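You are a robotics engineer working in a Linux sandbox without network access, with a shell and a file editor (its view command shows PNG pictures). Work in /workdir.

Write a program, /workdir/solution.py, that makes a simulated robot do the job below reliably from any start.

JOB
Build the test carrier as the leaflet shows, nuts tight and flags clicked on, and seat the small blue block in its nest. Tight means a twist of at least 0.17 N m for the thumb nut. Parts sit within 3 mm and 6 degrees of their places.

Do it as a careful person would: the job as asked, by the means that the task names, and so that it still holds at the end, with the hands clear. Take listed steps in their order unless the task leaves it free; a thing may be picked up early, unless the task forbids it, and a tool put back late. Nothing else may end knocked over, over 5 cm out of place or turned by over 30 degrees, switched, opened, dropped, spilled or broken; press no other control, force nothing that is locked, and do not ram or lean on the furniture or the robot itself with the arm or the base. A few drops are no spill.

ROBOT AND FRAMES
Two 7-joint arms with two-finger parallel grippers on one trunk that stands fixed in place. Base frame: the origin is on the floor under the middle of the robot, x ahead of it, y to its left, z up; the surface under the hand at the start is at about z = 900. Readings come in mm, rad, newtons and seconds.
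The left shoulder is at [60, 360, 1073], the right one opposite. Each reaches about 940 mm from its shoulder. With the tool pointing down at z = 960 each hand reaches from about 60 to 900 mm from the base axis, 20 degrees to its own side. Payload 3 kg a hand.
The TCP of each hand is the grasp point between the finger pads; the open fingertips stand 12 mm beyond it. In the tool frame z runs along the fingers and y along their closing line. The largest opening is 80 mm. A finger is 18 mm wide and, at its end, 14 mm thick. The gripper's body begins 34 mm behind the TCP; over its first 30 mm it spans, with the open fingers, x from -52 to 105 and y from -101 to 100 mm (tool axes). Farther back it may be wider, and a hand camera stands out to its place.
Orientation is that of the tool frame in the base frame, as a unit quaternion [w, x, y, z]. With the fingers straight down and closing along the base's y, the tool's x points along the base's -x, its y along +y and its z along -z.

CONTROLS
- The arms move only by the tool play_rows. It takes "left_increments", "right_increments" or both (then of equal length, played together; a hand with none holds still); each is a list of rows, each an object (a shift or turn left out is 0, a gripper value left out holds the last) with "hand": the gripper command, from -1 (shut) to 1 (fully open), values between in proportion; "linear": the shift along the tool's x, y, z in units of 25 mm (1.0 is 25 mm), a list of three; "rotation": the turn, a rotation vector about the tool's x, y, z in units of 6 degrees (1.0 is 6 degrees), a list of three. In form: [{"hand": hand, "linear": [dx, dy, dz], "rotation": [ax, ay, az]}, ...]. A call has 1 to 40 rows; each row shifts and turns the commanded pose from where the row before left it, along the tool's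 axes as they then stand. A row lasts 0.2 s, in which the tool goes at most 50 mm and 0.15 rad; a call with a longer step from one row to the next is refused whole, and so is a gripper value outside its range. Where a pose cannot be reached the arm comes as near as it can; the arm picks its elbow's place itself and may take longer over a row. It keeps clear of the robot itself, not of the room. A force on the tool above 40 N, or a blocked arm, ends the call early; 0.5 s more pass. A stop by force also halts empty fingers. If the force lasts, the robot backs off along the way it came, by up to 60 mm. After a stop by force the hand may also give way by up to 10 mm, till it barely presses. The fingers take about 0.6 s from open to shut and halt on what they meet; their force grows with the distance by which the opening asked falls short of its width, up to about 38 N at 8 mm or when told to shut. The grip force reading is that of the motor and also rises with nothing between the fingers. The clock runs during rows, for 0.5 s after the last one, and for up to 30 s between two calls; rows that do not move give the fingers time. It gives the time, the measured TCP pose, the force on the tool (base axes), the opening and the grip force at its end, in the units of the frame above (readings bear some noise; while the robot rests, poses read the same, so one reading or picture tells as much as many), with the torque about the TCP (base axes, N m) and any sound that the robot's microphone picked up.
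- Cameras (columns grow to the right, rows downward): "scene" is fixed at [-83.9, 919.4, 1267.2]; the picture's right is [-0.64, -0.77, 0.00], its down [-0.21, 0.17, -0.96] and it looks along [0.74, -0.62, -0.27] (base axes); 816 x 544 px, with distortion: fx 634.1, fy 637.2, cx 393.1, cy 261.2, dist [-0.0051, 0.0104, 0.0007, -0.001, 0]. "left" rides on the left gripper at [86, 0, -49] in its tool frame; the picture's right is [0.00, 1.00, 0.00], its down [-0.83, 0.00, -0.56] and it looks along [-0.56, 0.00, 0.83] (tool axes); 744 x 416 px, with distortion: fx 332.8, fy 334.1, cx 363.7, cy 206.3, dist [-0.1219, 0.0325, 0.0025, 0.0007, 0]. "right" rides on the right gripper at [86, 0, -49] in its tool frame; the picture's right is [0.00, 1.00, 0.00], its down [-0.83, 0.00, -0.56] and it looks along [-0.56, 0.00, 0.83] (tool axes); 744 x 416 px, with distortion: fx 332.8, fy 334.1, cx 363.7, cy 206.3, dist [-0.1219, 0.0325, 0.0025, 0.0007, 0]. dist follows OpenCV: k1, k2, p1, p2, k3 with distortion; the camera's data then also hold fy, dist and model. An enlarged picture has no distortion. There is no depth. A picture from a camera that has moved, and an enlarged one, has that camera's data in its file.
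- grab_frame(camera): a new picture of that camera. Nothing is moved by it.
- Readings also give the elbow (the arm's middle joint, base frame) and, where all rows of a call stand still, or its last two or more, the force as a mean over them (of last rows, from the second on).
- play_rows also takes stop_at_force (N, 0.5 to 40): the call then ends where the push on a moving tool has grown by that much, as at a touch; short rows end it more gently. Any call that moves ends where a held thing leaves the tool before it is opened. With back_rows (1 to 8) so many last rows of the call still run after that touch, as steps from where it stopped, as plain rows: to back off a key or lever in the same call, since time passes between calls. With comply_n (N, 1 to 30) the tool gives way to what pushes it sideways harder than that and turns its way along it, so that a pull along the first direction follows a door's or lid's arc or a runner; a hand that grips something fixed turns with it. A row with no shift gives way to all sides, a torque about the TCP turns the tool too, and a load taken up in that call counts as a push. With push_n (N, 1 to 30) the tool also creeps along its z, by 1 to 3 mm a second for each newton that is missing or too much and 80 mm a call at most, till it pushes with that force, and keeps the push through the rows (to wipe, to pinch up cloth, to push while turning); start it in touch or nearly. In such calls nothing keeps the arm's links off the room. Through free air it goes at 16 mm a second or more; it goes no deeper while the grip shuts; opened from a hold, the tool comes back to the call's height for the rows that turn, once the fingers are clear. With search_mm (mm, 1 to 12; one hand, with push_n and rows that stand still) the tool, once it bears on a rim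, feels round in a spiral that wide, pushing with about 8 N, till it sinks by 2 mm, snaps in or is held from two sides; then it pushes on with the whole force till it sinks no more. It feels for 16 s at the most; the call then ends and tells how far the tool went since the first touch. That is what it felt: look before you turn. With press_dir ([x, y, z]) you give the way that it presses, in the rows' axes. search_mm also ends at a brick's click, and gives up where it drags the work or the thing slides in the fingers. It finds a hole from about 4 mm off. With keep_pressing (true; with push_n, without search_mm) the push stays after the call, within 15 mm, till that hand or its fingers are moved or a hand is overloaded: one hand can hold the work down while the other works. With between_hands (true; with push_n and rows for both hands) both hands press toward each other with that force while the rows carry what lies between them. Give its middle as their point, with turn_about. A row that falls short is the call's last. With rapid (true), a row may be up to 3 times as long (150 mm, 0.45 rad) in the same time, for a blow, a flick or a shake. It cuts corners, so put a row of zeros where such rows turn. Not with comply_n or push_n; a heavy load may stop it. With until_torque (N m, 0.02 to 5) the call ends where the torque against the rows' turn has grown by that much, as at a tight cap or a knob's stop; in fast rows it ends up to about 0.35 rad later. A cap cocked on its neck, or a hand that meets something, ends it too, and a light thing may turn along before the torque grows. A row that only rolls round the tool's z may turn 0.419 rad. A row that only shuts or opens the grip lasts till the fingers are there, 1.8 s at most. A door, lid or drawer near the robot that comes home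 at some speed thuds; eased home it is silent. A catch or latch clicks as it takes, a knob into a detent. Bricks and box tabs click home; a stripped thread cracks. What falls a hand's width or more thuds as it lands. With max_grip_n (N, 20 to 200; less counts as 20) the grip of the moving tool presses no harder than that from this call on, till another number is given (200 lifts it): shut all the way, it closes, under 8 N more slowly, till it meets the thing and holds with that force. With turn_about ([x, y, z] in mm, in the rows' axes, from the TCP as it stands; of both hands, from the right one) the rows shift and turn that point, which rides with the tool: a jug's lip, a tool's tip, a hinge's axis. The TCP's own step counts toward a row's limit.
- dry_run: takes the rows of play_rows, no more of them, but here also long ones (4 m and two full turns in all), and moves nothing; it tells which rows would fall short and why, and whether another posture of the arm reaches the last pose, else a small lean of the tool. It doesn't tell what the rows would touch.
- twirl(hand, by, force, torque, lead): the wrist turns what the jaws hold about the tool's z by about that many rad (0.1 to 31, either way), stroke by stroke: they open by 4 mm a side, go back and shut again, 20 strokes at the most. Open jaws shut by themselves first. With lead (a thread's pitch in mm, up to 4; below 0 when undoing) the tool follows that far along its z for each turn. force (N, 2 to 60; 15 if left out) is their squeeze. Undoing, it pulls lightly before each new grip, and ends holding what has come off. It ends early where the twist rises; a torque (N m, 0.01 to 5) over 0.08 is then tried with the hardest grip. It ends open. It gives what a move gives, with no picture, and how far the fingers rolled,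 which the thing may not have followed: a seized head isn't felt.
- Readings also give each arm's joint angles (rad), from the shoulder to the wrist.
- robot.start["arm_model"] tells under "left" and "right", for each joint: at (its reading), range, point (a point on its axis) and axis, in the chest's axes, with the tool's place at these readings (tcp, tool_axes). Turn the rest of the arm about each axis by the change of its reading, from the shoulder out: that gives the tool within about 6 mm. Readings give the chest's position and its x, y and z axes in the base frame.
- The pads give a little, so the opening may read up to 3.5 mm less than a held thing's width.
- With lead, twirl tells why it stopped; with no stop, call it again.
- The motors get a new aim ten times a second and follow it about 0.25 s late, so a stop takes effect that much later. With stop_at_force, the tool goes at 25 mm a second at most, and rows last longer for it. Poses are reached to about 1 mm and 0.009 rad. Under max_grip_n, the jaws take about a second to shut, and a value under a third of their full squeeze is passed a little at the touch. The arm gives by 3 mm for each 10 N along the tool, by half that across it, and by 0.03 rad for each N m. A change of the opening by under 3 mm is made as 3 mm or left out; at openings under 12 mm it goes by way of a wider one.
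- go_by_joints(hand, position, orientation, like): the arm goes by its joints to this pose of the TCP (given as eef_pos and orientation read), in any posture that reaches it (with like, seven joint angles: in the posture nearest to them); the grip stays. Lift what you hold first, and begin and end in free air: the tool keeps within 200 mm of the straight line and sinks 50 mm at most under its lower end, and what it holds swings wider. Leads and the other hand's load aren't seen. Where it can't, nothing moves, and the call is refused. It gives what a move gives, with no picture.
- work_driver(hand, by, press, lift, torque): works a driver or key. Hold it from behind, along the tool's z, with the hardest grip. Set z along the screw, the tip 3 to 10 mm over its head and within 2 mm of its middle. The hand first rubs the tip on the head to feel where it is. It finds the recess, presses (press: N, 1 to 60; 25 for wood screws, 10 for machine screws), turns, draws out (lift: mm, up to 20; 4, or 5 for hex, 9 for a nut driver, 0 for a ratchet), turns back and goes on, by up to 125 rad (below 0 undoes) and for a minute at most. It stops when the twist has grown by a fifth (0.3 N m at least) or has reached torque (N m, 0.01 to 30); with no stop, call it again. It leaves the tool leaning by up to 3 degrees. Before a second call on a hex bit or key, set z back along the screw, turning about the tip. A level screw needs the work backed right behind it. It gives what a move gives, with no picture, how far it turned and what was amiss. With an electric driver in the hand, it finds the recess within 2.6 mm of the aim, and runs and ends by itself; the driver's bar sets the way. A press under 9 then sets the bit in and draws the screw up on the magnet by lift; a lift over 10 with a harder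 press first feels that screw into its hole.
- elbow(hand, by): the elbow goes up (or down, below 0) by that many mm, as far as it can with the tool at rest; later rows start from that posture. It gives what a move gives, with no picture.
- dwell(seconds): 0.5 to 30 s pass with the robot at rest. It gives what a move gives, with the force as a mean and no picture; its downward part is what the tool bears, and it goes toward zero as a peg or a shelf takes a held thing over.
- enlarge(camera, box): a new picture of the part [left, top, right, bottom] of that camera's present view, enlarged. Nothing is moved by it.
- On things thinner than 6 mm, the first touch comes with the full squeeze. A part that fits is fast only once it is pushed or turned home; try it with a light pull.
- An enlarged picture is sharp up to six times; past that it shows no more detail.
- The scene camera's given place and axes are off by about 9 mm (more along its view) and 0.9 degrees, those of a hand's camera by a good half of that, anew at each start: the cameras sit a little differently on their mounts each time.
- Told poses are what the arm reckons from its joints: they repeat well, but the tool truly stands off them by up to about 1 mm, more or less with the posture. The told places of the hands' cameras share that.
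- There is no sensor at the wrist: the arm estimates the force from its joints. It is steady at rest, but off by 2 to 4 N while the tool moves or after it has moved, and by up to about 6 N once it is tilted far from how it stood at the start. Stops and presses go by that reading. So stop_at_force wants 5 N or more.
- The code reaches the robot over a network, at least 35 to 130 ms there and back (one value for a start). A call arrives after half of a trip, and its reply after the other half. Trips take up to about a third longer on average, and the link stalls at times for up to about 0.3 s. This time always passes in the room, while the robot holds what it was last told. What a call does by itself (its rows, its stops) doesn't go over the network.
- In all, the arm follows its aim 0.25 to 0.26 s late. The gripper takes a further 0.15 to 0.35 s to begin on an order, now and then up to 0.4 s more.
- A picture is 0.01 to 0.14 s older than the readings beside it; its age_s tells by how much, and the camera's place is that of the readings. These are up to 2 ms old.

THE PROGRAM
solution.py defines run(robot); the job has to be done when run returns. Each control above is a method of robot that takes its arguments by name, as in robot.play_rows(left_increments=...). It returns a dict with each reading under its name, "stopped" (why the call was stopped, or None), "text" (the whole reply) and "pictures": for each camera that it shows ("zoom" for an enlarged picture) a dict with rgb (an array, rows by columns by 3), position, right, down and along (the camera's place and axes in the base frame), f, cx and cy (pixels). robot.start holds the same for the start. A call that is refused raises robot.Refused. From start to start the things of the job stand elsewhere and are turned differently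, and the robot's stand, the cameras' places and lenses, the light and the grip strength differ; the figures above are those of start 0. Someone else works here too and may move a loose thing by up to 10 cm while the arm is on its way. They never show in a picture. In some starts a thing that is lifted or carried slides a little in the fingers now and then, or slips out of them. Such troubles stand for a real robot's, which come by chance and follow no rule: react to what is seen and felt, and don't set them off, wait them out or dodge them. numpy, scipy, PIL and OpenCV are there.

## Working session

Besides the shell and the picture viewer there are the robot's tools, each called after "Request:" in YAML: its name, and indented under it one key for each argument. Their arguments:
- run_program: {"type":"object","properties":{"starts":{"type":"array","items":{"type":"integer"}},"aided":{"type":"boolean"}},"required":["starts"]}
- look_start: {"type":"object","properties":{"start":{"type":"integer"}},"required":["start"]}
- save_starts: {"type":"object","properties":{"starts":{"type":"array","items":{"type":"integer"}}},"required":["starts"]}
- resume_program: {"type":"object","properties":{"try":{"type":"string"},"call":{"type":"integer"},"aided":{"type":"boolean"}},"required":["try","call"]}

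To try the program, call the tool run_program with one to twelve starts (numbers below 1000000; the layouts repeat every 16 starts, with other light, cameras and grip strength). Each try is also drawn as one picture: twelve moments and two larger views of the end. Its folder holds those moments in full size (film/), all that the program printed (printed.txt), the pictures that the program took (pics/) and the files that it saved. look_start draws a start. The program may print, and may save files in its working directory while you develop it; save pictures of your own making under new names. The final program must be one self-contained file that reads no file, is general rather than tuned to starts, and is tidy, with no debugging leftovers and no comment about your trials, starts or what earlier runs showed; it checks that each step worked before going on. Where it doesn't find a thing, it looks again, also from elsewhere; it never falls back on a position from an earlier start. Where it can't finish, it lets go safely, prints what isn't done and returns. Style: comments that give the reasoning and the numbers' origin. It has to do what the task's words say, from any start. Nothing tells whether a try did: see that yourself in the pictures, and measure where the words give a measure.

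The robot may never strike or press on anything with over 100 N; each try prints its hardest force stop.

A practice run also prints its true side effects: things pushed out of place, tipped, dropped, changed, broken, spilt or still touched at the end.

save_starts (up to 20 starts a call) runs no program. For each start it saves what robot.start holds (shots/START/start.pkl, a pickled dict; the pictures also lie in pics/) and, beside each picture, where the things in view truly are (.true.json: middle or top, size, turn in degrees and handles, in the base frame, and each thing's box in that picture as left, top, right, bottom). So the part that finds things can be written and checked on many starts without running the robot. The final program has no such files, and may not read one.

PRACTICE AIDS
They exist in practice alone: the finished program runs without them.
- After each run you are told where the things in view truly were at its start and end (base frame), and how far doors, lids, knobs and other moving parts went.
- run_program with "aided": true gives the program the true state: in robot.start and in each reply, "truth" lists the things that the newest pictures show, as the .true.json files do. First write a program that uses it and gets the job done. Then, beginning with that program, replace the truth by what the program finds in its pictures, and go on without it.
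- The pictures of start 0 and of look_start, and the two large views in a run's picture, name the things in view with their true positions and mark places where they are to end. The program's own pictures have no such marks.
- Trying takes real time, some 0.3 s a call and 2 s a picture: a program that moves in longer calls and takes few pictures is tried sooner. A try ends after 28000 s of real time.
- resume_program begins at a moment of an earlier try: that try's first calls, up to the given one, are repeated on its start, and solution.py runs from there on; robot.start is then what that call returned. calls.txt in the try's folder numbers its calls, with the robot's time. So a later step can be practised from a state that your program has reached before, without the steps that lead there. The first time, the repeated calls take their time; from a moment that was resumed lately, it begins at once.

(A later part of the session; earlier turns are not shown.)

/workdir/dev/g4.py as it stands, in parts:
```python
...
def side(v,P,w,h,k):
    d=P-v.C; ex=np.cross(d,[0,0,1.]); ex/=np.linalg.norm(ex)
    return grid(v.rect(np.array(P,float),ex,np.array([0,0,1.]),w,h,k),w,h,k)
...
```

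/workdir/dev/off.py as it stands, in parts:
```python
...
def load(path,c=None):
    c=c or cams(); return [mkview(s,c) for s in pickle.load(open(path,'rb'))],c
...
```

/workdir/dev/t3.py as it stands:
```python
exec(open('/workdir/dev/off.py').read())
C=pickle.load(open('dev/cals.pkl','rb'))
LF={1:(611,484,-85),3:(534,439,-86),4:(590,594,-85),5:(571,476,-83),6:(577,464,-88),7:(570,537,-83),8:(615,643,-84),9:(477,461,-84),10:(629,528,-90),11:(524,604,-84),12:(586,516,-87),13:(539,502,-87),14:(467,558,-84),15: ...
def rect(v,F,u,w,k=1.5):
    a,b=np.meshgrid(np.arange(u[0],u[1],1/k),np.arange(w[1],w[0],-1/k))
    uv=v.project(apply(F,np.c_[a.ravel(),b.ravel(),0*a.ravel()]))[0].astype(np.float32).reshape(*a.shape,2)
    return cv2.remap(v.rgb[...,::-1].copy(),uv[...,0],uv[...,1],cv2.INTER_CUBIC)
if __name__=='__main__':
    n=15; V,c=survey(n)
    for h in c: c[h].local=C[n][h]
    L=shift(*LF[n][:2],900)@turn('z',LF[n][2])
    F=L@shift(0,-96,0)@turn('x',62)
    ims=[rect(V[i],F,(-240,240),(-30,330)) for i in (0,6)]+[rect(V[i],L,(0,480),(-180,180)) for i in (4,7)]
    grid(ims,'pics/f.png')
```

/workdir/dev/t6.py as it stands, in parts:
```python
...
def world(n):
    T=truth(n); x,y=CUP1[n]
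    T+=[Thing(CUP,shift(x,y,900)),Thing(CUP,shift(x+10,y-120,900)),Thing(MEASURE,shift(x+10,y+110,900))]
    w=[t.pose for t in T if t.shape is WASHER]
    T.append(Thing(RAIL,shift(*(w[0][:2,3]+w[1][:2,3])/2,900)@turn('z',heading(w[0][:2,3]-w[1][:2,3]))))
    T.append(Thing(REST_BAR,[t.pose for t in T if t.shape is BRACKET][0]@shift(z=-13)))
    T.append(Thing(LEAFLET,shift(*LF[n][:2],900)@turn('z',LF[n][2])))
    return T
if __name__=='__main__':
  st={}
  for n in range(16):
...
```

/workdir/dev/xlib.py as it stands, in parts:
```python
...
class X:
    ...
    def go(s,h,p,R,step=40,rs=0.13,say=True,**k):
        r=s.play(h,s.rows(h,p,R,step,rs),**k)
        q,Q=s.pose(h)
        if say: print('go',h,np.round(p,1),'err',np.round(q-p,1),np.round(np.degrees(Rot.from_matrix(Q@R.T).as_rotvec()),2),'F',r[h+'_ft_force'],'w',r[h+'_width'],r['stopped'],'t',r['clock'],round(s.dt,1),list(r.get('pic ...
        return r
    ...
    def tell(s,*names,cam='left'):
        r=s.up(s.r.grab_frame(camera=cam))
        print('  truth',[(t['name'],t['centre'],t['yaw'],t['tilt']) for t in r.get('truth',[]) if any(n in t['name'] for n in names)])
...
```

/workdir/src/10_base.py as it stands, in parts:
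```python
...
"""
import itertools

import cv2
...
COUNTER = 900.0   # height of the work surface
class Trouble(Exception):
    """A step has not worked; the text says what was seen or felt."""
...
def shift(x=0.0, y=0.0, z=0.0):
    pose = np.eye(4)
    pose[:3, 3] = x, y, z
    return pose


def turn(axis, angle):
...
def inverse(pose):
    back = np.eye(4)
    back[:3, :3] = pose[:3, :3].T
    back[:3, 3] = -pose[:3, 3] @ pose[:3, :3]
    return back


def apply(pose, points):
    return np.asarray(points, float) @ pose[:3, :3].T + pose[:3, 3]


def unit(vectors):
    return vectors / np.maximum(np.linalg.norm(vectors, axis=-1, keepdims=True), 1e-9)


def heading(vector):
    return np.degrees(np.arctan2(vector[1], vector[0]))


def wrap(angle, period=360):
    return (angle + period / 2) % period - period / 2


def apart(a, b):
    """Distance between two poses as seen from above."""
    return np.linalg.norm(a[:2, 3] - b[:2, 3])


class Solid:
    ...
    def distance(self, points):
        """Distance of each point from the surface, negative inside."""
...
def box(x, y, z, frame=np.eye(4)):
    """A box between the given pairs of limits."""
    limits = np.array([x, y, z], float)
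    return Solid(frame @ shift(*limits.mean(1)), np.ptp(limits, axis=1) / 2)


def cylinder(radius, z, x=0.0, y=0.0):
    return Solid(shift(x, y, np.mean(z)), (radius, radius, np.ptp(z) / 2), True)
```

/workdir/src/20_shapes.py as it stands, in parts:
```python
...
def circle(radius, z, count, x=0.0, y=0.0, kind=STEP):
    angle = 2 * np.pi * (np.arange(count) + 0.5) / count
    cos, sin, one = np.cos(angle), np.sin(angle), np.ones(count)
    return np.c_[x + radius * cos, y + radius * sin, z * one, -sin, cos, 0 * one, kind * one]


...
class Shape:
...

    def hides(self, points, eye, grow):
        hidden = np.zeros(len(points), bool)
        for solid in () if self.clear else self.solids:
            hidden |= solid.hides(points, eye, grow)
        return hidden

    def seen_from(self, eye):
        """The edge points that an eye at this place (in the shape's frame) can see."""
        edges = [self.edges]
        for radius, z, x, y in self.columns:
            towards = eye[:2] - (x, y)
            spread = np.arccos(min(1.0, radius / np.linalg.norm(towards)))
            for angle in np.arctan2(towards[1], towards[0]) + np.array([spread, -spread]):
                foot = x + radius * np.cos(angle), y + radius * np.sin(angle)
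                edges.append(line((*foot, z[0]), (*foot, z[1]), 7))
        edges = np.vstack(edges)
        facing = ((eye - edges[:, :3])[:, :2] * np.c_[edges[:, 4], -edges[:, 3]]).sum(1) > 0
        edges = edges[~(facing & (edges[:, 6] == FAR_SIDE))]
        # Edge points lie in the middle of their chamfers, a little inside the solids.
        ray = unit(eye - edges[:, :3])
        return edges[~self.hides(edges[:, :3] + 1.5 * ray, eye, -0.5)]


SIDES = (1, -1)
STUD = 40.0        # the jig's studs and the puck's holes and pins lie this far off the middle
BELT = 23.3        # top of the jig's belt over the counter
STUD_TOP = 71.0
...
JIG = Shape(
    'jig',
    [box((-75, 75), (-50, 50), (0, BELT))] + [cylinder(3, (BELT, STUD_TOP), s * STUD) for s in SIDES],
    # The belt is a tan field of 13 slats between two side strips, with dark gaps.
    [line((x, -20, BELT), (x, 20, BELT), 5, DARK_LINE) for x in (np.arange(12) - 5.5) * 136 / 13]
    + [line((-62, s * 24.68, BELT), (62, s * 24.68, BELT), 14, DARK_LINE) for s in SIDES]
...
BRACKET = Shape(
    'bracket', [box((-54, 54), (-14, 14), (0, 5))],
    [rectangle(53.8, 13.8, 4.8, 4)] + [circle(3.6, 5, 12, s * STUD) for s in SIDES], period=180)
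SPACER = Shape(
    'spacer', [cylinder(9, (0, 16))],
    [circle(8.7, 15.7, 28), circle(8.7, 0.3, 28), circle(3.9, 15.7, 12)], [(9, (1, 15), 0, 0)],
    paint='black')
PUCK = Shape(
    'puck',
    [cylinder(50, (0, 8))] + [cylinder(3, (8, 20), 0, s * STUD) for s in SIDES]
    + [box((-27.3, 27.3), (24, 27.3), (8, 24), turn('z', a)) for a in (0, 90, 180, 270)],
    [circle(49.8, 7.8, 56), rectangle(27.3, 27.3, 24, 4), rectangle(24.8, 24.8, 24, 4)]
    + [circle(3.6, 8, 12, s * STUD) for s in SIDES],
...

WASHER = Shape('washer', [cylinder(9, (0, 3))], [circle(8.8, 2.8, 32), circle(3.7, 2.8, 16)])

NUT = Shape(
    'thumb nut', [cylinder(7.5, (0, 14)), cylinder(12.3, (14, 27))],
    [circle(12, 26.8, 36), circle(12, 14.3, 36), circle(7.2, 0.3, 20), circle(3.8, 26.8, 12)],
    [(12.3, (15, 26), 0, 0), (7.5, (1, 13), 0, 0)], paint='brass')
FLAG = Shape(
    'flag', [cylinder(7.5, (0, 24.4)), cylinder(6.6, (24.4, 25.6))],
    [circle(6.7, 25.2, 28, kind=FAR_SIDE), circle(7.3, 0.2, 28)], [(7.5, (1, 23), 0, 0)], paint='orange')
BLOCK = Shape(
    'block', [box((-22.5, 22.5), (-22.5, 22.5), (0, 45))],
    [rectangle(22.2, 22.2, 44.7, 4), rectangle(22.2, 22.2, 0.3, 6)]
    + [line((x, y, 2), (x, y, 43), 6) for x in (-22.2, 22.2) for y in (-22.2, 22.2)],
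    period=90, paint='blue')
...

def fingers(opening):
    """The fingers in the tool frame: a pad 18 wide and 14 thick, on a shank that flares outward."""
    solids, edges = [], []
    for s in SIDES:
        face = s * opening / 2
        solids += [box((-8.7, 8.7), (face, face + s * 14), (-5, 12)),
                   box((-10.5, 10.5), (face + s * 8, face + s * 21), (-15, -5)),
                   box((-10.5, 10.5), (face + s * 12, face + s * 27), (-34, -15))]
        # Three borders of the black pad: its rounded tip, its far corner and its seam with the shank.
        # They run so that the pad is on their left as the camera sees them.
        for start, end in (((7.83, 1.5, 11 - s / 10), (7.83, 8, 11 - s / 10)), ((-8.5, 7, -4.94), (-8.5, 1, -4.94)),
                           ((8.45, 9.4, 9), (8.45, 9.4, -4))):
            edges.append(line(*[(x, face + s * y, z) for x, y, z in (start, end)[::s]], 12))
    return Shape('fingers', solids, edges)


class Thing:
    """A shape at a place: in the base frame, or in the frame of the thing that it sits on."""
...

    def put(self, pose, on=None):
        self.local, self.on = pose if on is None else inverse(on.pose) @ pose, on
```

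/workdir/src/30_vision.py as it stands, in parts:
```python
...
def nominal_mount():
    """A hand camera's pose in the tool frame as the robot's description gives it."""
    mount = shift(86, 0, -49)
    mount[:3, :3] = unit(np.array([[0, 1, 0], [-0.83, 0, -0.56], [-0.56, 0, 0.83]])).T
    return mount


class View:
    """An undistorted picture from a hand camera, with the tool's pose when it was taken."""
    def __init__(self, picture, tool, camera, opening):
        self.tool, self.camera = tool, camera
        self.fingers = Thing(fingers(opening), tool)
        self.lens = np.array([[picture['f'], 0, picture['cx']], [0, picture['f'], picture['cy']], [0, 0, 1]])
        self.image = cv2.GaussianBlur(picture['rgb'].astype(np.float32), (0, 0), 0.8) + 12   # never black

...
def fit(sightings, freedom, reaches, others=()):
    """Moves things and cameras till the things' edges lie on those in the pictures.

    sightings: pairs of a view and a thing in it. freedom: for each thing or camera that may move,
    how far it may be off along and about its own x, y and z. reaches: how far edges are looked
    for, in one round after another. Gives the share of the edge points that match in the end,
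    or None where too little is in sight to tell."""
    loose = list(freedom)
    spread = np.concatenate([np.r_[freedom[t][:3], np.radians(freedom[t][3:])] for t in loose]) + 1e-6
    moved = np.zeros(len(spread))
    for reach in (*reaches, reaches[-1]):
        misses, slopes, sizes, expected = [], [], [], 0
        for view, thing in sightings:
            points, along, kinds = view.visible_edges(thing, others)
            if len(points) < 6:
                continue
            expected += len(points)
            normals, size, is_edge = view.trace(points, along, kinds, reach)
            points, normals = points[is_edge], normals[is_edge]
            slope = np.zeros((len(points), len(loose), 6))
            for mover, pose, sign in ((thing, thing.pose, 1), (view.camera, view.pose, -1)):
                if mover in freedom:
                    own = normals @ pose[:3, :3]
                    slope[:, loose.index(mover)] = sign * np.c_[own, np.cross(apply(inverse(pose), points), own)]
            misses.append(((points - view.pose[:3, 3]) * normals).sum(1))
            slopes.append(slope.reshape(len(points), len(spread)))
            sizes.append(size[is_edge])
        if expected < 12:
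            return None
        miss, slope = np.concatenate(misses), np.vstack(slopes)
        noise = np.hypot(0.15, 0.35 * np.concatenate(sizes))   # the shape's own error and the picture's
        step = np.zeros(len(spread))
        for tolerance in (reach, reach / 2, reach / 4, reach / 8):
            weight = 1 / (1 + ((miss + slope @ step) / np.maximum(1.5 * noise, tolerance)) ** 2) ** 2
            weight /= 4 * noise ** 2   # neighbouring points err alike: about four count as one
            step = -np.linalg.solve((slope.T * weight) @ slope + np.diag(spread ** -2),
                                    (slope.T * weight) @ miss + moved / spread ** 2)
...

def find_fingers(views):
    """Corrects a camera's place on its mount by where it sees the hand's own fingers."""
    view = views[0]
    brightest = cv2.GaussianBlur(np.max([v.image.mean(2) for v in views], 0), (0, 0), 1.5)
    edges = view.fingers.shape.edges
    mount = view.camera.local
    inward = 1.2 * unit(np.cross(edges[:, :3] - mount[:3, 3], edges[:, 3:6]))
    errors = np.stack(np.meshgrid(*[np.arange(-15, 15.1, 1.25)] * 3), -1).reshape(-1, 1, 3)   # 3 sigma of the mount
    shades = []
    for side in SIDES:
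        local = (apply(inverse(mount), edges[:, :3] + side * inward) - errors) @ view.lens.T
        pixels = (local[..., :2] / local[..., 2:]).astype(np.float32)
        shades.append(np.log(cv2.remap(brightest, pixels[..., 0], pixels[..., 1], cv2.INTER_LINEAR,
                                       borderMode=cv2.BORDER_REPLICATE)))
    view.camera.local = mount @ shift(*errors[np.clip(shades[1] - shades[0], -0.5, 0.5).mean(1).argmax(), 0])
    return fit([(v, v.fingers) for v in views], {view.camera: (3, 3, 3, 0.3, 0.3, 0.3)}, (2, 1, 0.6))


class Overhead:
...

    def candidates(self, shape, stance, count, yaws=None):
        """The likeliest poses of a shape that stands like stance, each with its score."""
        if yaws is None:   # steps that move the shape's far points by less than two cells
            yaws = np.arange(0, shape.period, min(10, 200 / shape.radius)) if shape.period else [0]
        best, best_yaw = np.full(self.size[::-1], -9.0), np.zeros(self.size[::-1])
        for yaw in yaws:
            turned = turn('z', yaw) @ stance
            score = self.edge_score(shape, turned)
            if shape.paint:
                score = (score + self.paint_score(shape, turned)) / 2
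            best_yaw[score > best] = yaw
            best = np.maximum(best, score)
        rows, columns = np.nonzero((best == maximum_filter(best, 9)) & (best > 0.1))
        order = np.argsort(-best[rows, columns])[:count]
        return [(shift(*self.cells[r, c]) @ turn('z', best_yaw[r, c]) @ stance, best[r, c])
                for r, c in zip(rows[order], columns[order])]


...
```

```bash
cd /workdir; df -h . | tail -1
python3 - <<'E'
s=open('src/10_base.py').read()
s=s.replace("import itertools\n","import functools\nimport itertools\nfrom typing import NamedTuple\n")
s=s.replace('''def apart(a, b):''','''def raised(pose, height):
    return shift(z=height) @ pose


def apart(a, b):''')
s=s.replace('''    def hides(self, points, eye, grow):''','''    def lowest(self, pose):
        """Height of the lowest corner when the solid's owner is at this pose."""
        row = (pose @ self.pose)[2]
        return row[3] - np.abs(row[:3]) @ self.half

    def hides(self, points, eye, grow):''')
open('src/10_base.py','w').write(s)

s=open('src/20_shapes.py').read()
s=s.replace("BELT = 23.3        # top of the jig's belt over the counter","BELT = 23.0        # height of the pattern on the jig's belt\nDECK = 24.0        # height of the belt's top, on which the carrier is built")
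s=s.replace("[box((-75, 75), (-50, 50), (0, BELT))] + [cylinder(3, (BELT, STUD_TOP)","[box((-75, 75), (-50, 50), (0, DECK))] + [cylinder(3, (DECK, STUD_TOP)")
s=s.replace("def fingers(opening):","@functools.cache\ndef fingers(opening):")
s=s.replace("[circle(8.8, 2.8, 32), circle(3.7, 2.8, 16)])","[circle(8.8, 2.8, 32), circle(8.8, 0.2, 32), circle(3.7, 2.8, 16)])")
s=s.replace('''    def put(self, pose, on=None):
        self.local, self.on = pose if on is None else inverse(on.pose) @ pose, on
''','''    def put(self, pose, on=None):
        self.local, self.on = pose if on is None else inverse(on.pose) @ pose, on

    def carriers(self):
        """The thing itself and all that it moves with."""
        return [self] + (self.on.carriers() if self.on else [])

    def points(self):
        return apply(self.pose, self.shape.points)

    def overlaps(self, other):
        """Whether a good part of the thing would be inside the other one."""
        if apart(self.pose, other.pose) > self.shape.radius + other.shape.radius:
            return False
        points = apply(inverse(other.pose), self.points())
        return np.mean(np.min([solid.distance(points) for solid in other.shape.solids], 0) < -1.5) > 0.05
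''')
# the pattern lies a little under the deck
s=s.replace("return edges[~self.hides(edges[:, :3] + 1.5 * ray, eye, -0.5)]","return edges[~self.hides(edges[:, :3] + 1.5 * ray, eye, -0.6)]")
open('src/20_shapes.py','w').write(s)

s=open('src/30_vision.py').read()
s=s.replace("self.fingers = Thing(fingers(opening), tool)","self.fingers = Thing(fingers(round(opening, 1)), tool)")
s=s.replace('''            for mover, pose, sign in ((thing, thing.pose, 1), (view.camera, view.pose, -1)):
''','''            for mover, pose, sign in [(t, t.pose, 1) for t in thing.carriers()] + [(view.camera, view.pose, -1)]:
''')
s=s.replace('''    for, in one round after another. Gives the share of the edge points that match in the end,
    or None where too little is in sight to tell."""''','''    for, in one round after another. Gives the share of the edge points that match in the end."""''')
s=s.replace("        if expected < 12:\n            return None","        if expected < 12:\n            return 0.0")
s=s.replace('''    def candidates(self, shape, stance, count, yaws=None):
        """The likeliest poses of a shape that stands like stance, each with its score."""''','''    def candidates(self, shape, stance, yaws=None):
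        """Poses of a shape that stands like stance, the likeliest first, each with its score."""''')
s=s.replace('''        rows, columns = np.nonzero((best == maximum_filter(best, 9)) & (best > 0.1))
        order = np.argsort(-best[rows, columns])[:count]
        return [(shift(*self.cells[r, c]) @ turn('z', best_yaw[r, c]) @ stance, best[r, c])
                for r, c in zip(rows[order], columns[order])]
''','''        rows, columns = np.nonzero((best == maximum_filter(best, 9)) & (best > 0.25))
        order = np.argsort(-best[rows, columns])
        for cell in zip(rows[order], columns[order]):
            yield shift(*self.cells[cell]) @ turn('z', best_yaw[cell]) @ stance, best[cell]

    def find(self, shape, count, known, stances=None, yaws=None, least=1.15):
        """Up to count things of this shape that stand in none of the known things. Each is judged
        by its score and the share of its edges that match; real parts get 1.3 to 1.8 in all."""
        found = []
        for stance in stances or [shift(z=COUNTER)]:
            guesses = ((Thing(shape, pose), score) for pose, score in self.candidates(shape, stance, yaws))
            free = (guess for guess in guesses if not any(guess[0].overlaps(t) for t in known))
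            for thing, score in itertools.islice(free, count + 2):
                reach = max(4.0, shape.radius / 30)
                found.append((score + settle(thing, self.views, known, reach), thing))
        things = []
        for worth, thing in sorted(found, key=lambda entry: -entry[0]):
            if worth >= least and not any(thing.overlaps(t) or apart(thing.pose, t.pose) < 10 for t in things):
                things.append(thing)
        return things[:count]
''')
s=s.replace('''def find_fingers(views):''','''def settle(thing, views, others, reach=4.0):
    """Slides a thing that rests on something level into the place where the views show it."""
    frame = Thing(None, shift(*thing.pose[:3, 3]))
    thing.put(thing.pose, frame)
    freedom = {frame: (reach, reach, 0, 0, 0, 0 if thing.shape.is_round else 4)}
    match = fit([(view, thing) for view in views], freedom, (reach, reach * 0.6, reach * 0.35), others)
    thing.put(thing.pose)
    return match


def find_fingers(views):''').replace("0 if thing.shape.is_round else 4","4")
open('src/30_vision.py','w').write(s)
E
cat > src/40_arm.py <<'E'
# ---------------------------------------------------------------------------------------- arms

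DOWN = turn('y', 180)   # the tool with its fingers straight down and its camera towards -x
FULL_FRAME = (0, 0, 744, 416)
BETWEEN_FINGERS = (204, 236, 524, 416)

# What stands out from the fingers, in the tool frame, measured in pictures of the hand.
HAND = [box((-24, 24), (-101, 101), (-100, -34)),   # body
        box((-52, -24), (-16, 16), (-85, -47)),     # plug
        box((73, 111), (-16, 16), (-86, -48)),      # camera
        box((24, 80), (-10, 10), (-100, -68)),      # its stalk
        cylinder(62, (-160, -100))]                 # last link with its guide handle
# The links' lengths follow from the arm model's joint points.
UPPER_ARM, FOREARM, WRIST_ASIDE, WRIST_BEHIND, LINK_RADIUS = 326.6, 392.8, 88.0, 207.0, 55.0
LONGEST_STRETCH = UPPER_ARM + FOREARM - 6   # short of the straight arm, where it moves badly


def gap_to_segment(points, start, end):
    along = np.clip((points - start) @ (end - start) / ((end - start) ** 2).sum(), 0, 1)
    return np.linalg.norm(points - start - along[:, None] * (end - start), axis=1).min(initial=1e3)


class Arm(Thing):
    """One arm with its gripper and camera. As a thing it is the tool frame, which carries parts."""

    def __init__(self, robot, side, readings):
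        self.robot, self.side, self.readings, self.on = robot, side, readings, None
        self.camera = Thing(None, nominal_mount())
        model = robot.start['arm_model'][side]
        self.shoulder = np.add(readings['chest position'], model['point'][0])
        self.outward = np.sign(self.shoulder[1])
        # The last joint turns with the tool's yaw against the arm's own heading.
        limits = np.degrees(model['range'][6]) * np.sign(model['axis'][6][2])
        self.middle_roll, self.most_roll = limits.mean(), np.ptp(limits) / 2 - 14

    @property
    def local(self):
        w, *xyz = self.readings[self.side + '_orientation']
        pose = shift(*self.readings[self.side + '_eef_pos'])
        pose[:3, :3] = Rotation.from_quat([*xyz, w]).as_matrix()
        return pose

    @property
    def opening(self):
        return self.readings[self.side + '_width']

    # Poses are blended as place, roll, tilt and lean, so that the last joint stays in its range.

    def numbers(self, pose):
        yaw, tilt, lean = Rotation.from_matrix((pose @ DOWN)[:3, :3]).as_euler('ZYX', degrees=True)
        return np.r_[pose[:3, 3], wrap(yaw - heading(pose[:3, 3] - self.shoulder) - self.middle_roll), tilt, lean]

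    def pose_of(self, numbers):
        yaw = numbers[3] + heading(numbers[:3] - self.shoulder) + self.middle_roll
        return shift(*numbers[:3]) @ turn('z', yaw) @ turn('y', numbers[4]) @ turn('x', numbers[5]) @ DOWN

    def between(self, start, end, step, angle):
        """The poses after start up to end, at most a step and an angle apart."""
        first = self.numbers(start)
        way = self.numbers(end) - first
        swing = abs(heading(end[:3, 3] - self.shoulder) - heading(start[:3, 3] - self.shoulder) + way[3])
        count = int(max(np.linalg.norm(way[:3]) / step, np.hypot(swing, np.hypot(*way[4:])) / angle)) + 1
        return [self.pose_of(first + way * k / count) for k in range(1, count + 1)]

    def joints(self, tool):
        """Where the last joint and the wrist are for this tool pose."""
        axis = tool[:3, 2]
        last = tool[:3, 3] - WRIST_BEHIND * axis
        back = self.shoulder - last
        return last, last + WRIST_ASIDE * unit(back - (back @ axis) * axis)

    def stretch(self, tool):
        return np.linalg.norm(self.joints(tool)[1] - self.shoulder)

    def reaches(self, tool):
        # More than 260 mm over the middle, the hand would meet the other arm where that one waits.
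        return (300 < self.stretch(tool) <= LONGEST_STRETCH and tool[1, 3] * self.outward > -260
                and abs(self.numbers(tool)[3]) <= self.most_roll)

    def room(self, tool, opening, cloud):
        """How much room the fingers, hand and forearm have at this pose among the cloud's points,
        beyond what the errors of seeing and moving need. The fingers' place is known best and
        they have to work close to things, so their millimetres count threefold."""
        local = apply(inverse(tool), cloud)
        near = local[np.abs(local - (0, 0, -60)).max(1) < 145]
        close = near[np.abs(near).max(1) < opening / 2 + 40]

        def gap(solids, points):
            return min(min(s.distance(points).min(initial=30), s.lowest(tool) - COUNTER) for s in solids)

        last, wrist = self.joints(tool)
        stretch, ahead = self.stretch(tool), unit(wrist - self.shoulder)
        along = (stretch ** 2 + UPPER_ARM ** 2 - FOREARM ** 2) / (2 * stretch)
        aside = np.sqrt(max(0.0, UPPER_ARM ** 2 - along ** 2))
        elbow = self.shoulder + along * ahead + aside * unit((0, 0, 1) - ahead[2] * ahead)   # it keeps up
        high = cloud[cloud[:, 2] > min(wrist[2], last[2]) - LINK_RADIUS - 30]
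        links = min(gap_to_segment(high, wrist, end) for end in (last, elbow)) - LINK_RADIUS
        return min(3 * (gap(fingers(round(opening)).solids, close) - 1), gap(HAND, near) - 4, links - 6)

    def call(self, control, **arguments):
        reply = getattr(self.robot, control)(**arguments)
        self.readings.update(reply)
        return reply

    def play(self, rows, **options):
        """Plays rows, in as many calls as they need, and gives the last reply."""
        for first in range(0, len(rows), 40):
            reply = self.call('play_rows', **{self.side + '_increments': rows[first:first + 40]}, **options)
            if reply['stopped']:
                break
        return reply

    def move(self, *goals, speed=200, opening=None, stop_at=None):
        """Goes straight from goal to goal, at speed mm/s. With stop_at it ends at a push of so
        many newtons; without, it has to get there."""
        poses = [self.pose]
        for goal in goals:
            poses += self.between(poses[-1], goal, speed / 5, 7)
        rows = []
        for before, after in zip(poses, poses[1:]):
            step = inverse(before) @ after
            rows.append({'linear': list(step[:3, 3] / 25),
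                         'rotation': list(Rotation.from_matrix(step[:3, :3]).as_rotvec(degrees=True) / 6)})
        if opening is not None:
            rows[0]['hand'] = opening / 40 - 1
        if stop_at:
            return self.play(rows, stop_at_force=stop_at)
        reply = self.play(rows + [{}, {}])   # the arm lags: two still rows let it come to rest
        miss = np.linalg.norm(self.pose[:3, 3] - goals[-1][:3, 3])
        if reply['stopped'] or miss > 8:
            raise Trouble(f"the {self.side} hand stopped {miss:.0f} mm short ({reply['stopped']})")
        return reply

    def grip(self, opening):
        return self.play([{'hand': opening / 40 - 1}])

    def look(self, part=FULL_FRAME):
        """A picture of this part of the camera's frame; enlarged ones come without distortion."""
        picture = self.robot.enlarge(camera=self.side, box=list(part))['pictures']['zoom']
        return View(picture, self.pose, self.camera, self.opening)


E
cat > src/50_plan.py <<'E'
# ------------------------------------------------------------------------------------ planning

CARRY = COUNTER + 105   # a carried part's underside: over the bar's cups and the finished carrier
OVER_ALL = COUNTER + 340   # a hand this high clears the leaflet and the bottles
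ALL_ROUND = tuple(range(0, 360, 15))
TILTS = (0, 8, -8, 16, -16, 24, -24, 32, 40, 46)


class Grip(NamedTuple):
    """How a part is held: the pads close on its width at height over its underside, with the
    point that lies depth beyond the TCP, at one of the yaws and offsets along the part's x."""
    width: float
    height: float
    depth: float
    yaws: tuple = ALL_ROUND
    offsets: tuple = (0,)


# Parts are held by their tops, so that the fingertips stay over the nest's rim and the nuts when
# the part is home. The puck is held by its nest, off the middle so that the fingers miss its pins.
GRIPS = {
    BRACKET: Grip(28, 2.5, 8.5, (0, 180), (0, 10, -10, 20, -20, 28, -28, 36, -36)),
    SPACER: Grip(18, 12, 8),
    PUCK: Grip(54.6, 18.5, 6.5, (0, 180), (-16, 16)),
    WASHER: Grip(18, 1.5, 7.5),
    NUT: Grip(25, 21.5, 6.5),
    FLAG: Grip(15, 20.5, 6.5),
    BLOCK: Grip(45, 38, 5, (0, 90, 180, 270), (0, 12, -12)),
}
GRASP_PLAY, RELEASE_PLAY = 15, 9   # the fingers open this much wider than the part


class Seat(NamedTuple):
    """Where a part goes: a pose on its base. It meets its stud, pin or nest at mouth mm over that
    pose, and from up to slide mm over it, it may be left to slide home."""
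    shape: Shape
    base: Thing
    local: np.ndarray
    mouth: float
    slide: float

    @property
    def pose(self):
        return self.base.pose @ self.local


def cloud_of(things):
    return np.vstack([thing.points() for thing in things])


def hover(tool, part):
    """The pose straight over this one from which the part at this pose would be carried."""
    return raised(tool, CARRY - part[2, 3])


def effort(arm, tool, start):
    """What speaks against a pose: a nearly straight arm feels badly, and a long roll takes time."""
    roll = abs(arm.numbers(tool)[3] - arm.numbers(start)[3])
    return 0.4 * max(0.0, arm.stretch(tool) - 675) + 0.01 * roll


def squeeze(room):
    """What speaks against a pose with so little room; with none it is out of the question."""
    return np.inf if room < 0 else 1.5 * max(0.0, 12 - room)


def cheapest(options, further_cost):
    """Of options (cost, ...), the one whose cost plus further cost is least, with that sum.
    The further cost is dear to work out, so options that cannot win are passed over."""
    best, least = None, np.inf
    for option in sorted(options, key=lambda option: option[0]):
        if option[0] >= least:
            break
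        total = option[0] + further_cost(*option[1:])
        if total < least:
            best, least = option[1:], total
    return best, least


def plan_placing(arm, held, seat, cloud, start):
    """For a part that sits in the hand at pose held: by how much to turn it about its seat's axis
    and how far over the seat to let go."""
    options = []
    for yaw in range(0, 360, seat.shape.period or 15):
        part = seat.pose @ turn('z', yaw)
        tool = part @ inverse(held)
        if arm.reaches(tool) and arm.reaches(hover(tool, part)):
            cost = effort(arm, hover(tool, part), start)
            options += [(cost + 0.5 * slide, yaw, slide, raised(tool, slide))
                        for slide in np.arange(0, seat.slide + 0.1, 3)]
    width = GRIPS[seat.shape].width
    best, cost = cheapest(options, lambda yaw, slide, tool: squeeze(
        min(arm.room(tool, opening, cloud) for opening in (width - 1, width + RELEASE_PLAY))))
    return best and best[:2], cost


def plan_grasp(arms, part, seat, things):
    """The arm and tool pose to grasp a part with, best such that it can go straight to its seat.
    Gives None for the two where there is no way to grasp it."""
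    grip = GRIPS[part.shape]
    others = cloud_of(t for t in things if t is not part)
    everything = np.vstack([others, part.points()])
    options = []
    for arm, yaw, offset, tilt in itertools.product(arms, grip.yaws, grip.offsets, TILTS):
        tool = (part.pose @ turn('z', yaw) @ shift(offset, 0, grip.height) @ turn('y', tilt) @ DOWN
                @ shift(z=-grip.depth))
        # A thin part that lies on the counter itself is taken with the very tips.
        tool = raised(tool, max(0.0, COUNTER + 1.01 - fingers(0).solids[0].lowest(tool)))
        above = hover(tool, part.pose)
        if arm.reaches(tool) and arm.reaches(above):
            cost = 0.5 * abs(tilt) + 0.25 * abs(offset - grip.offsets[0]) + effort(arm, above, arm.pose)
            options.append((cost + 4 * (arm is not arms[0]), arm, tool, (arm, offset, tilt, yaw * bool(part.shape.period))))
    onward = {}

    def further_cost(arm, tool, kind):
        cost = squeeze(min(arm.room(tool, grip.width + GRASP_PLAY, everything), arm.room(tool, grip.width, others)))
        if seat and cost < np.inf:
            if kind not in onward:
                onward[kind] = plan_placing(arm, inverse(tool) @ part.pose, seat, others, tool)[1]
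            cost += min(onward[kind], 45)   # the price of setting the part down and grasping it anew
        return cost

    best = cheapest(options, further_cost)[0]
    return best[:2] if best else (None, None)


def plan_route(arm, goal, things):
    """Poses that lead to the goal clear of the leaflet: straight if that will do, else by a point
    nearer the robot, where the hand does its turning."""
    cloud = cloud_of(t for t in things if t.on is not arm)
    loads = [t for t in things if t.on is arm]
    start, opening = arm.pose, 80

    def room(tool):
        gaps = [s.distance(apply(inverse(tool @ t.local), cloud)).min() for t in loads for s in t.shape.solids[:1]]
        return min([arm.room(tool, opening, cloud)] + gaps)

    needed = min(10.0, room(start), room(goal)) - 1
    first, last = arm.numbers(start), arm.numbers(goal)
    routes = [[goal]]
    for z, x, y in itertools.product((min(first[2], last[2]), OVER_ALL), (550, 400, 300), (0, 150, 300)):
        place = (x, y * arm.outward, z)
        routes.append([arm.pose_of(np.r_[place, ends[3:]]) for ends in (first, last)] + [goal])
    routes.sort(key=lambda route: sum(np.linalg.norm((b - a)[:3, 3]) for a, b in zip([start] + route, route)))
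    for route in routes:
        poses = [pose for a, b in zip([start] + route, route) for pose in arm.between(a, b, 20, 10)]
        if all(arm.stretch(pose) < LONGEST_STRETCH + 3 and room(pose) >= needed for pose in poses):
            return route
    raise Trouble(f'the {arm.side} hand has no clear way to {goal[:3, 3].round()}')


def plan_look(arm, point, height, things, avoid=()):
    """A tool pose at this height from which the camera looks at the point, as steeply as may be
    and not from the side of any of the poses to avoid; None if there is none."""
    options = []
    for yaw, tilt in itertools.product(ALL_ROUND, (20, 10, 0, -10, -20)):
        tool = shift(z=height) @ turn('z', yaw) @ turn('y', tilt) @ DOWN
        eye = tool @ arm.camera.local
        spot = eye[:3, 3] + eye[:3, 2] * (point[2] - eye[2, 3]) / eye[2, 2]
        tool = shift(*(point - spot)) @ tool
        if arm.reaches(tool) and all(tool[:3, 1] @ other[:3, 1] < 0.5 for other in avoid):
            options.append((0.2 * (20 - tilt) + effort(arm, tool, arm.pose), tool))
    cloud = cloud_of(things)
    best = cheapest(options, lambda tool: squeeze(arm.room(tool, 80, cloud) - 15))[0]
    return best and best[0]


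E
cat > dev/t8.py <<'E'
exec(open('/workdir/dev/t6.py').read().split("if __name__=='__main__':\n  st")[0])
class R:
    def __init__(s,n): s.start=pickle.load(open(f'shots/{n}/start.pkl','rb'))
def seats(jig,puck):
    S=[Seat(BRACKET,jig,shift(z=DECK),STUD_TOP-DECK,27)]
    S+=[Seat(SPACER,jig,shift(s*STUD,0,DECK+5),STUD_TOP-DECK-5,24) for s in SIDES]
    S+=[Seat(PUCK,jig,shift(z=DECK+21),STUD_TOP-DECK-21,12)]
    S+=[Seat(WASHER,jig,shift(s*STUD,0,DECK+29),STUD_TOP-DECK-29,9) for s in SIDES]
    S+=[Seat(NUT,jig,shift(s*STUD,0,DECK+38.5),8.5,0) for s in SIDES]
    S+=[Seat(FLAG,puck,shift(0,s*STUD,8),12,0) for s in SIDES]
    return S+[Seat(BLOCK,puck,shift(z=8),16,3)]
for n in map(int,sys.argv[1:]) if sys.argv[1:] else range(16):
    T=world(n); r=R(n); rd=dict(r.start); arms=[Arm(r,h,rd) for h in ('left','right')]
    jig=[t for t in T if t.shape is JIG][0]; puck=[t for t in T if t.shape is PUCK][0]; out=[]; t0=time.time()
    for seat in seats(jig,puck):
        part=[t for t in T if t.shape is seat.shape and t.on is None][0]
        arm,tool=plan_grasp(arms,part,seat,T)
        others=cloud_of(t for t in T if t is not part)
        if arm is None: out.append(part.shape.name+':NONE')
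        else:
            held=inverse(tool)@part.pose; pl,c=plan_placing(arm,held,seat,others,tool); g=GRIPS[part.shape]
            off=(inverse(part.pose)@tool@shift(z=g.depth))[:2,3]; rm=arm.room(tool,g.width+GRASP_PLAY,cloud_of(T))
            tl=arm.numbers(tool)[4]
            out.append('%s %s'%(part.shape.name.split()[-1][:3],arm.side[0].upper())+(' t%.0f'%tl if abs(tl)>1 else '')+(' o%.0f'%np.linalg.norm(off) if np.linalg.norm(off)>1 and part is not puck else '')+(' r%.0f'%rm if rm<8 else '')+(' s%.0f'%arm.stretch(hover(tool,part.pose)) if arm.stretch(hover(tool,part.pose))>695 else '')+(' RELAY' if c>45 else (' d%.0f'%pl[1] if pl[1] and part.shape is not WASHER else '')+(' c%.0f'%c if c>12 else '')))
        part.put(seat.pose@shift(z=-6*(seat.shape is NUT)),seat.base)
    print(n,'%.0fs'%(time.time()-t0),' | '.join(out))
E
python3 dev/t8.py
```

```text
/dev/vda        252G  2.1G   80G   3% /
Still running in the background as job /tmp/bash_jobs.1000/c0785fa8d6ed (pid 2993).
```

```bash
cd /tmp/bash_jobs.1000/c0785fa8d6ed; cat stdout stderr; cat rc 2>/dev/null; ps aux | grep t8 | head -3; ls /workdir/src
```

```text
/dev/vda        252G  2.1G   80G   3% /
0 41s bra L t-8 o36 d21 c12 | spa L d3 | spa L d3 | puc L | was L | was L | nut L | nut L t-16 | fla L | fla L t-8 | block:NONE
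1 44s bra L t32 o36 r6 d18 | spa L d3 | spa R t-16 d3 | puc L r6 | was L t-16 r4 c13 | was L t24 r1 c14 | nut R | nut R | fla R t-8 | fla L | block:NONE
2 51s bra L t8 o28 r6 d21 | spa R d3 | spa L t24 d3 | puc L | was L | was L t-24 r3 c15 | nut R | nut L | fla L | fla L t-8 | blo R
3 45s bra L t16 o36 r6 d18 | spa R t-16 d3 | spa L t-8 d6 | puc L | was L t-24 r4 RELAY | was L t32 r2 RELAY | nut R t8 | nut L | fla L t8 r5 | fla L | blo R
4 46s bra L o36 r4 d18 | spa L d3 | spa L d3 | puc R t-24 r3 s700 | was L r6 | was L | nut L | nut L t-24 | fla L | fla L t-8 | blo L
5 59s bracket:NONE | spa L d6 | spa L t-8 d6 | puc L | was L t24 r4 c14 | was L t8 c13 | nut R | nut L | fla L | fla R | blo R s697
6 50s bracket:NONE | spacer:NONE | spa L d6 | puc L | was L t8 r1 | was L | nut R | nut R | fla L | fla R | blo R t-24 o12
7 49s bra L o20 r5 d18 | spa L d3 | spa L d3 | puc L | was L t32 r0 c18 | was L | nut R | nut L | fla L | fla L | blo L o12
8 37s bra L d12 | spa L t-8 d6 | spa L d6 | puc L | was L | was L t-8 r2 | nut L t-8 | thumb nut:NONE | fla L | fla L t-16 | blo L
9 41s bra L o10 d18 | spa R d3 | spa L d3 | puc L | was L | was R t16 r1 c18 | nut R | nut L | fla L t-8 | fla L t-8 | blo R
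10 50s bra L t8 o36 d18 | spa L t24 r4 d3 | spacer:NONE | puc L | was L | was L t-8 r1 c13 | nut R t-8 | nut L | fla R | fla L | block:NONE
11 44s bra L o36 r5 d18 | spa L d3 | spa L d3 | puc L | was L t24 r4 c14 | was L r7 | nut R | nut L | fla L r5 | fla L | blo L
12 51s bra L o28 d18 | spa L t-8 d6 | spa L d3 | puck:NONE | was L | was R t40 r2 RELAY | nut R | nut R t-8 | fla L | fla L | blo L
13 66s bra L t8 o36 r5 d18 | spa L d3 | spa L d3 | puc L | was L t8 r2 c12 | was L | nut R | nut L | fla R t-8 | fla L | blo L t-16 o12 r6 s706 d3
14 31s bra L t24 o20 r1 d27 c14 | spa L d3 | spa L d3 | puc L t-16 r5 | washer:NONE | was L | nut L | nut L | fla L | fla L | blo L
15 58s bra L t-16 o36 r6 d18 | spacer:NONE | spa L d3 | puc R | was L t24 r1 c14 | was L | nut L | nut L | fla L t8 r5 | fla R | blo R t-8 o12
0
agent     3026  0.0  0.0   4320  2624 ?        S    00:03   0:00 grep t8
10_base.py
20_shapes.py
30_vision.py
40_arm.py
50_plan.py
```

```bash
cd /workdir; ls; ls src dev; wc -l src/*
```

```text
dev
lay.py
pics
runs
shots
solution.py
src
start0
dev:
cal0_cam.npy
cal0_mix.npy
cal0_tool.npy
cals.pkl
e1.py
e2.py
e3.py
e4.py
e5.py
e6.py
e7.py
e8.py
g1.py
g2.py
g3.py
g4.py
mont.py
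off.py
sv.py
sv2.py
sv3.py
t1.py
t2.py
t3.py
t4.py
t5.py
t6.py
t7.py
t8.py
vis0.py
xlib.py

src:
10_base.py
20_shapes.py
30_vision.py
40_arm.py
50_plan.py
  136 src/10_base.py
  184 src/20_shapes.py
  276 src/30_vision.py
  142 src/40_arm.py
  167 src/50_plan.py
  905 total
```

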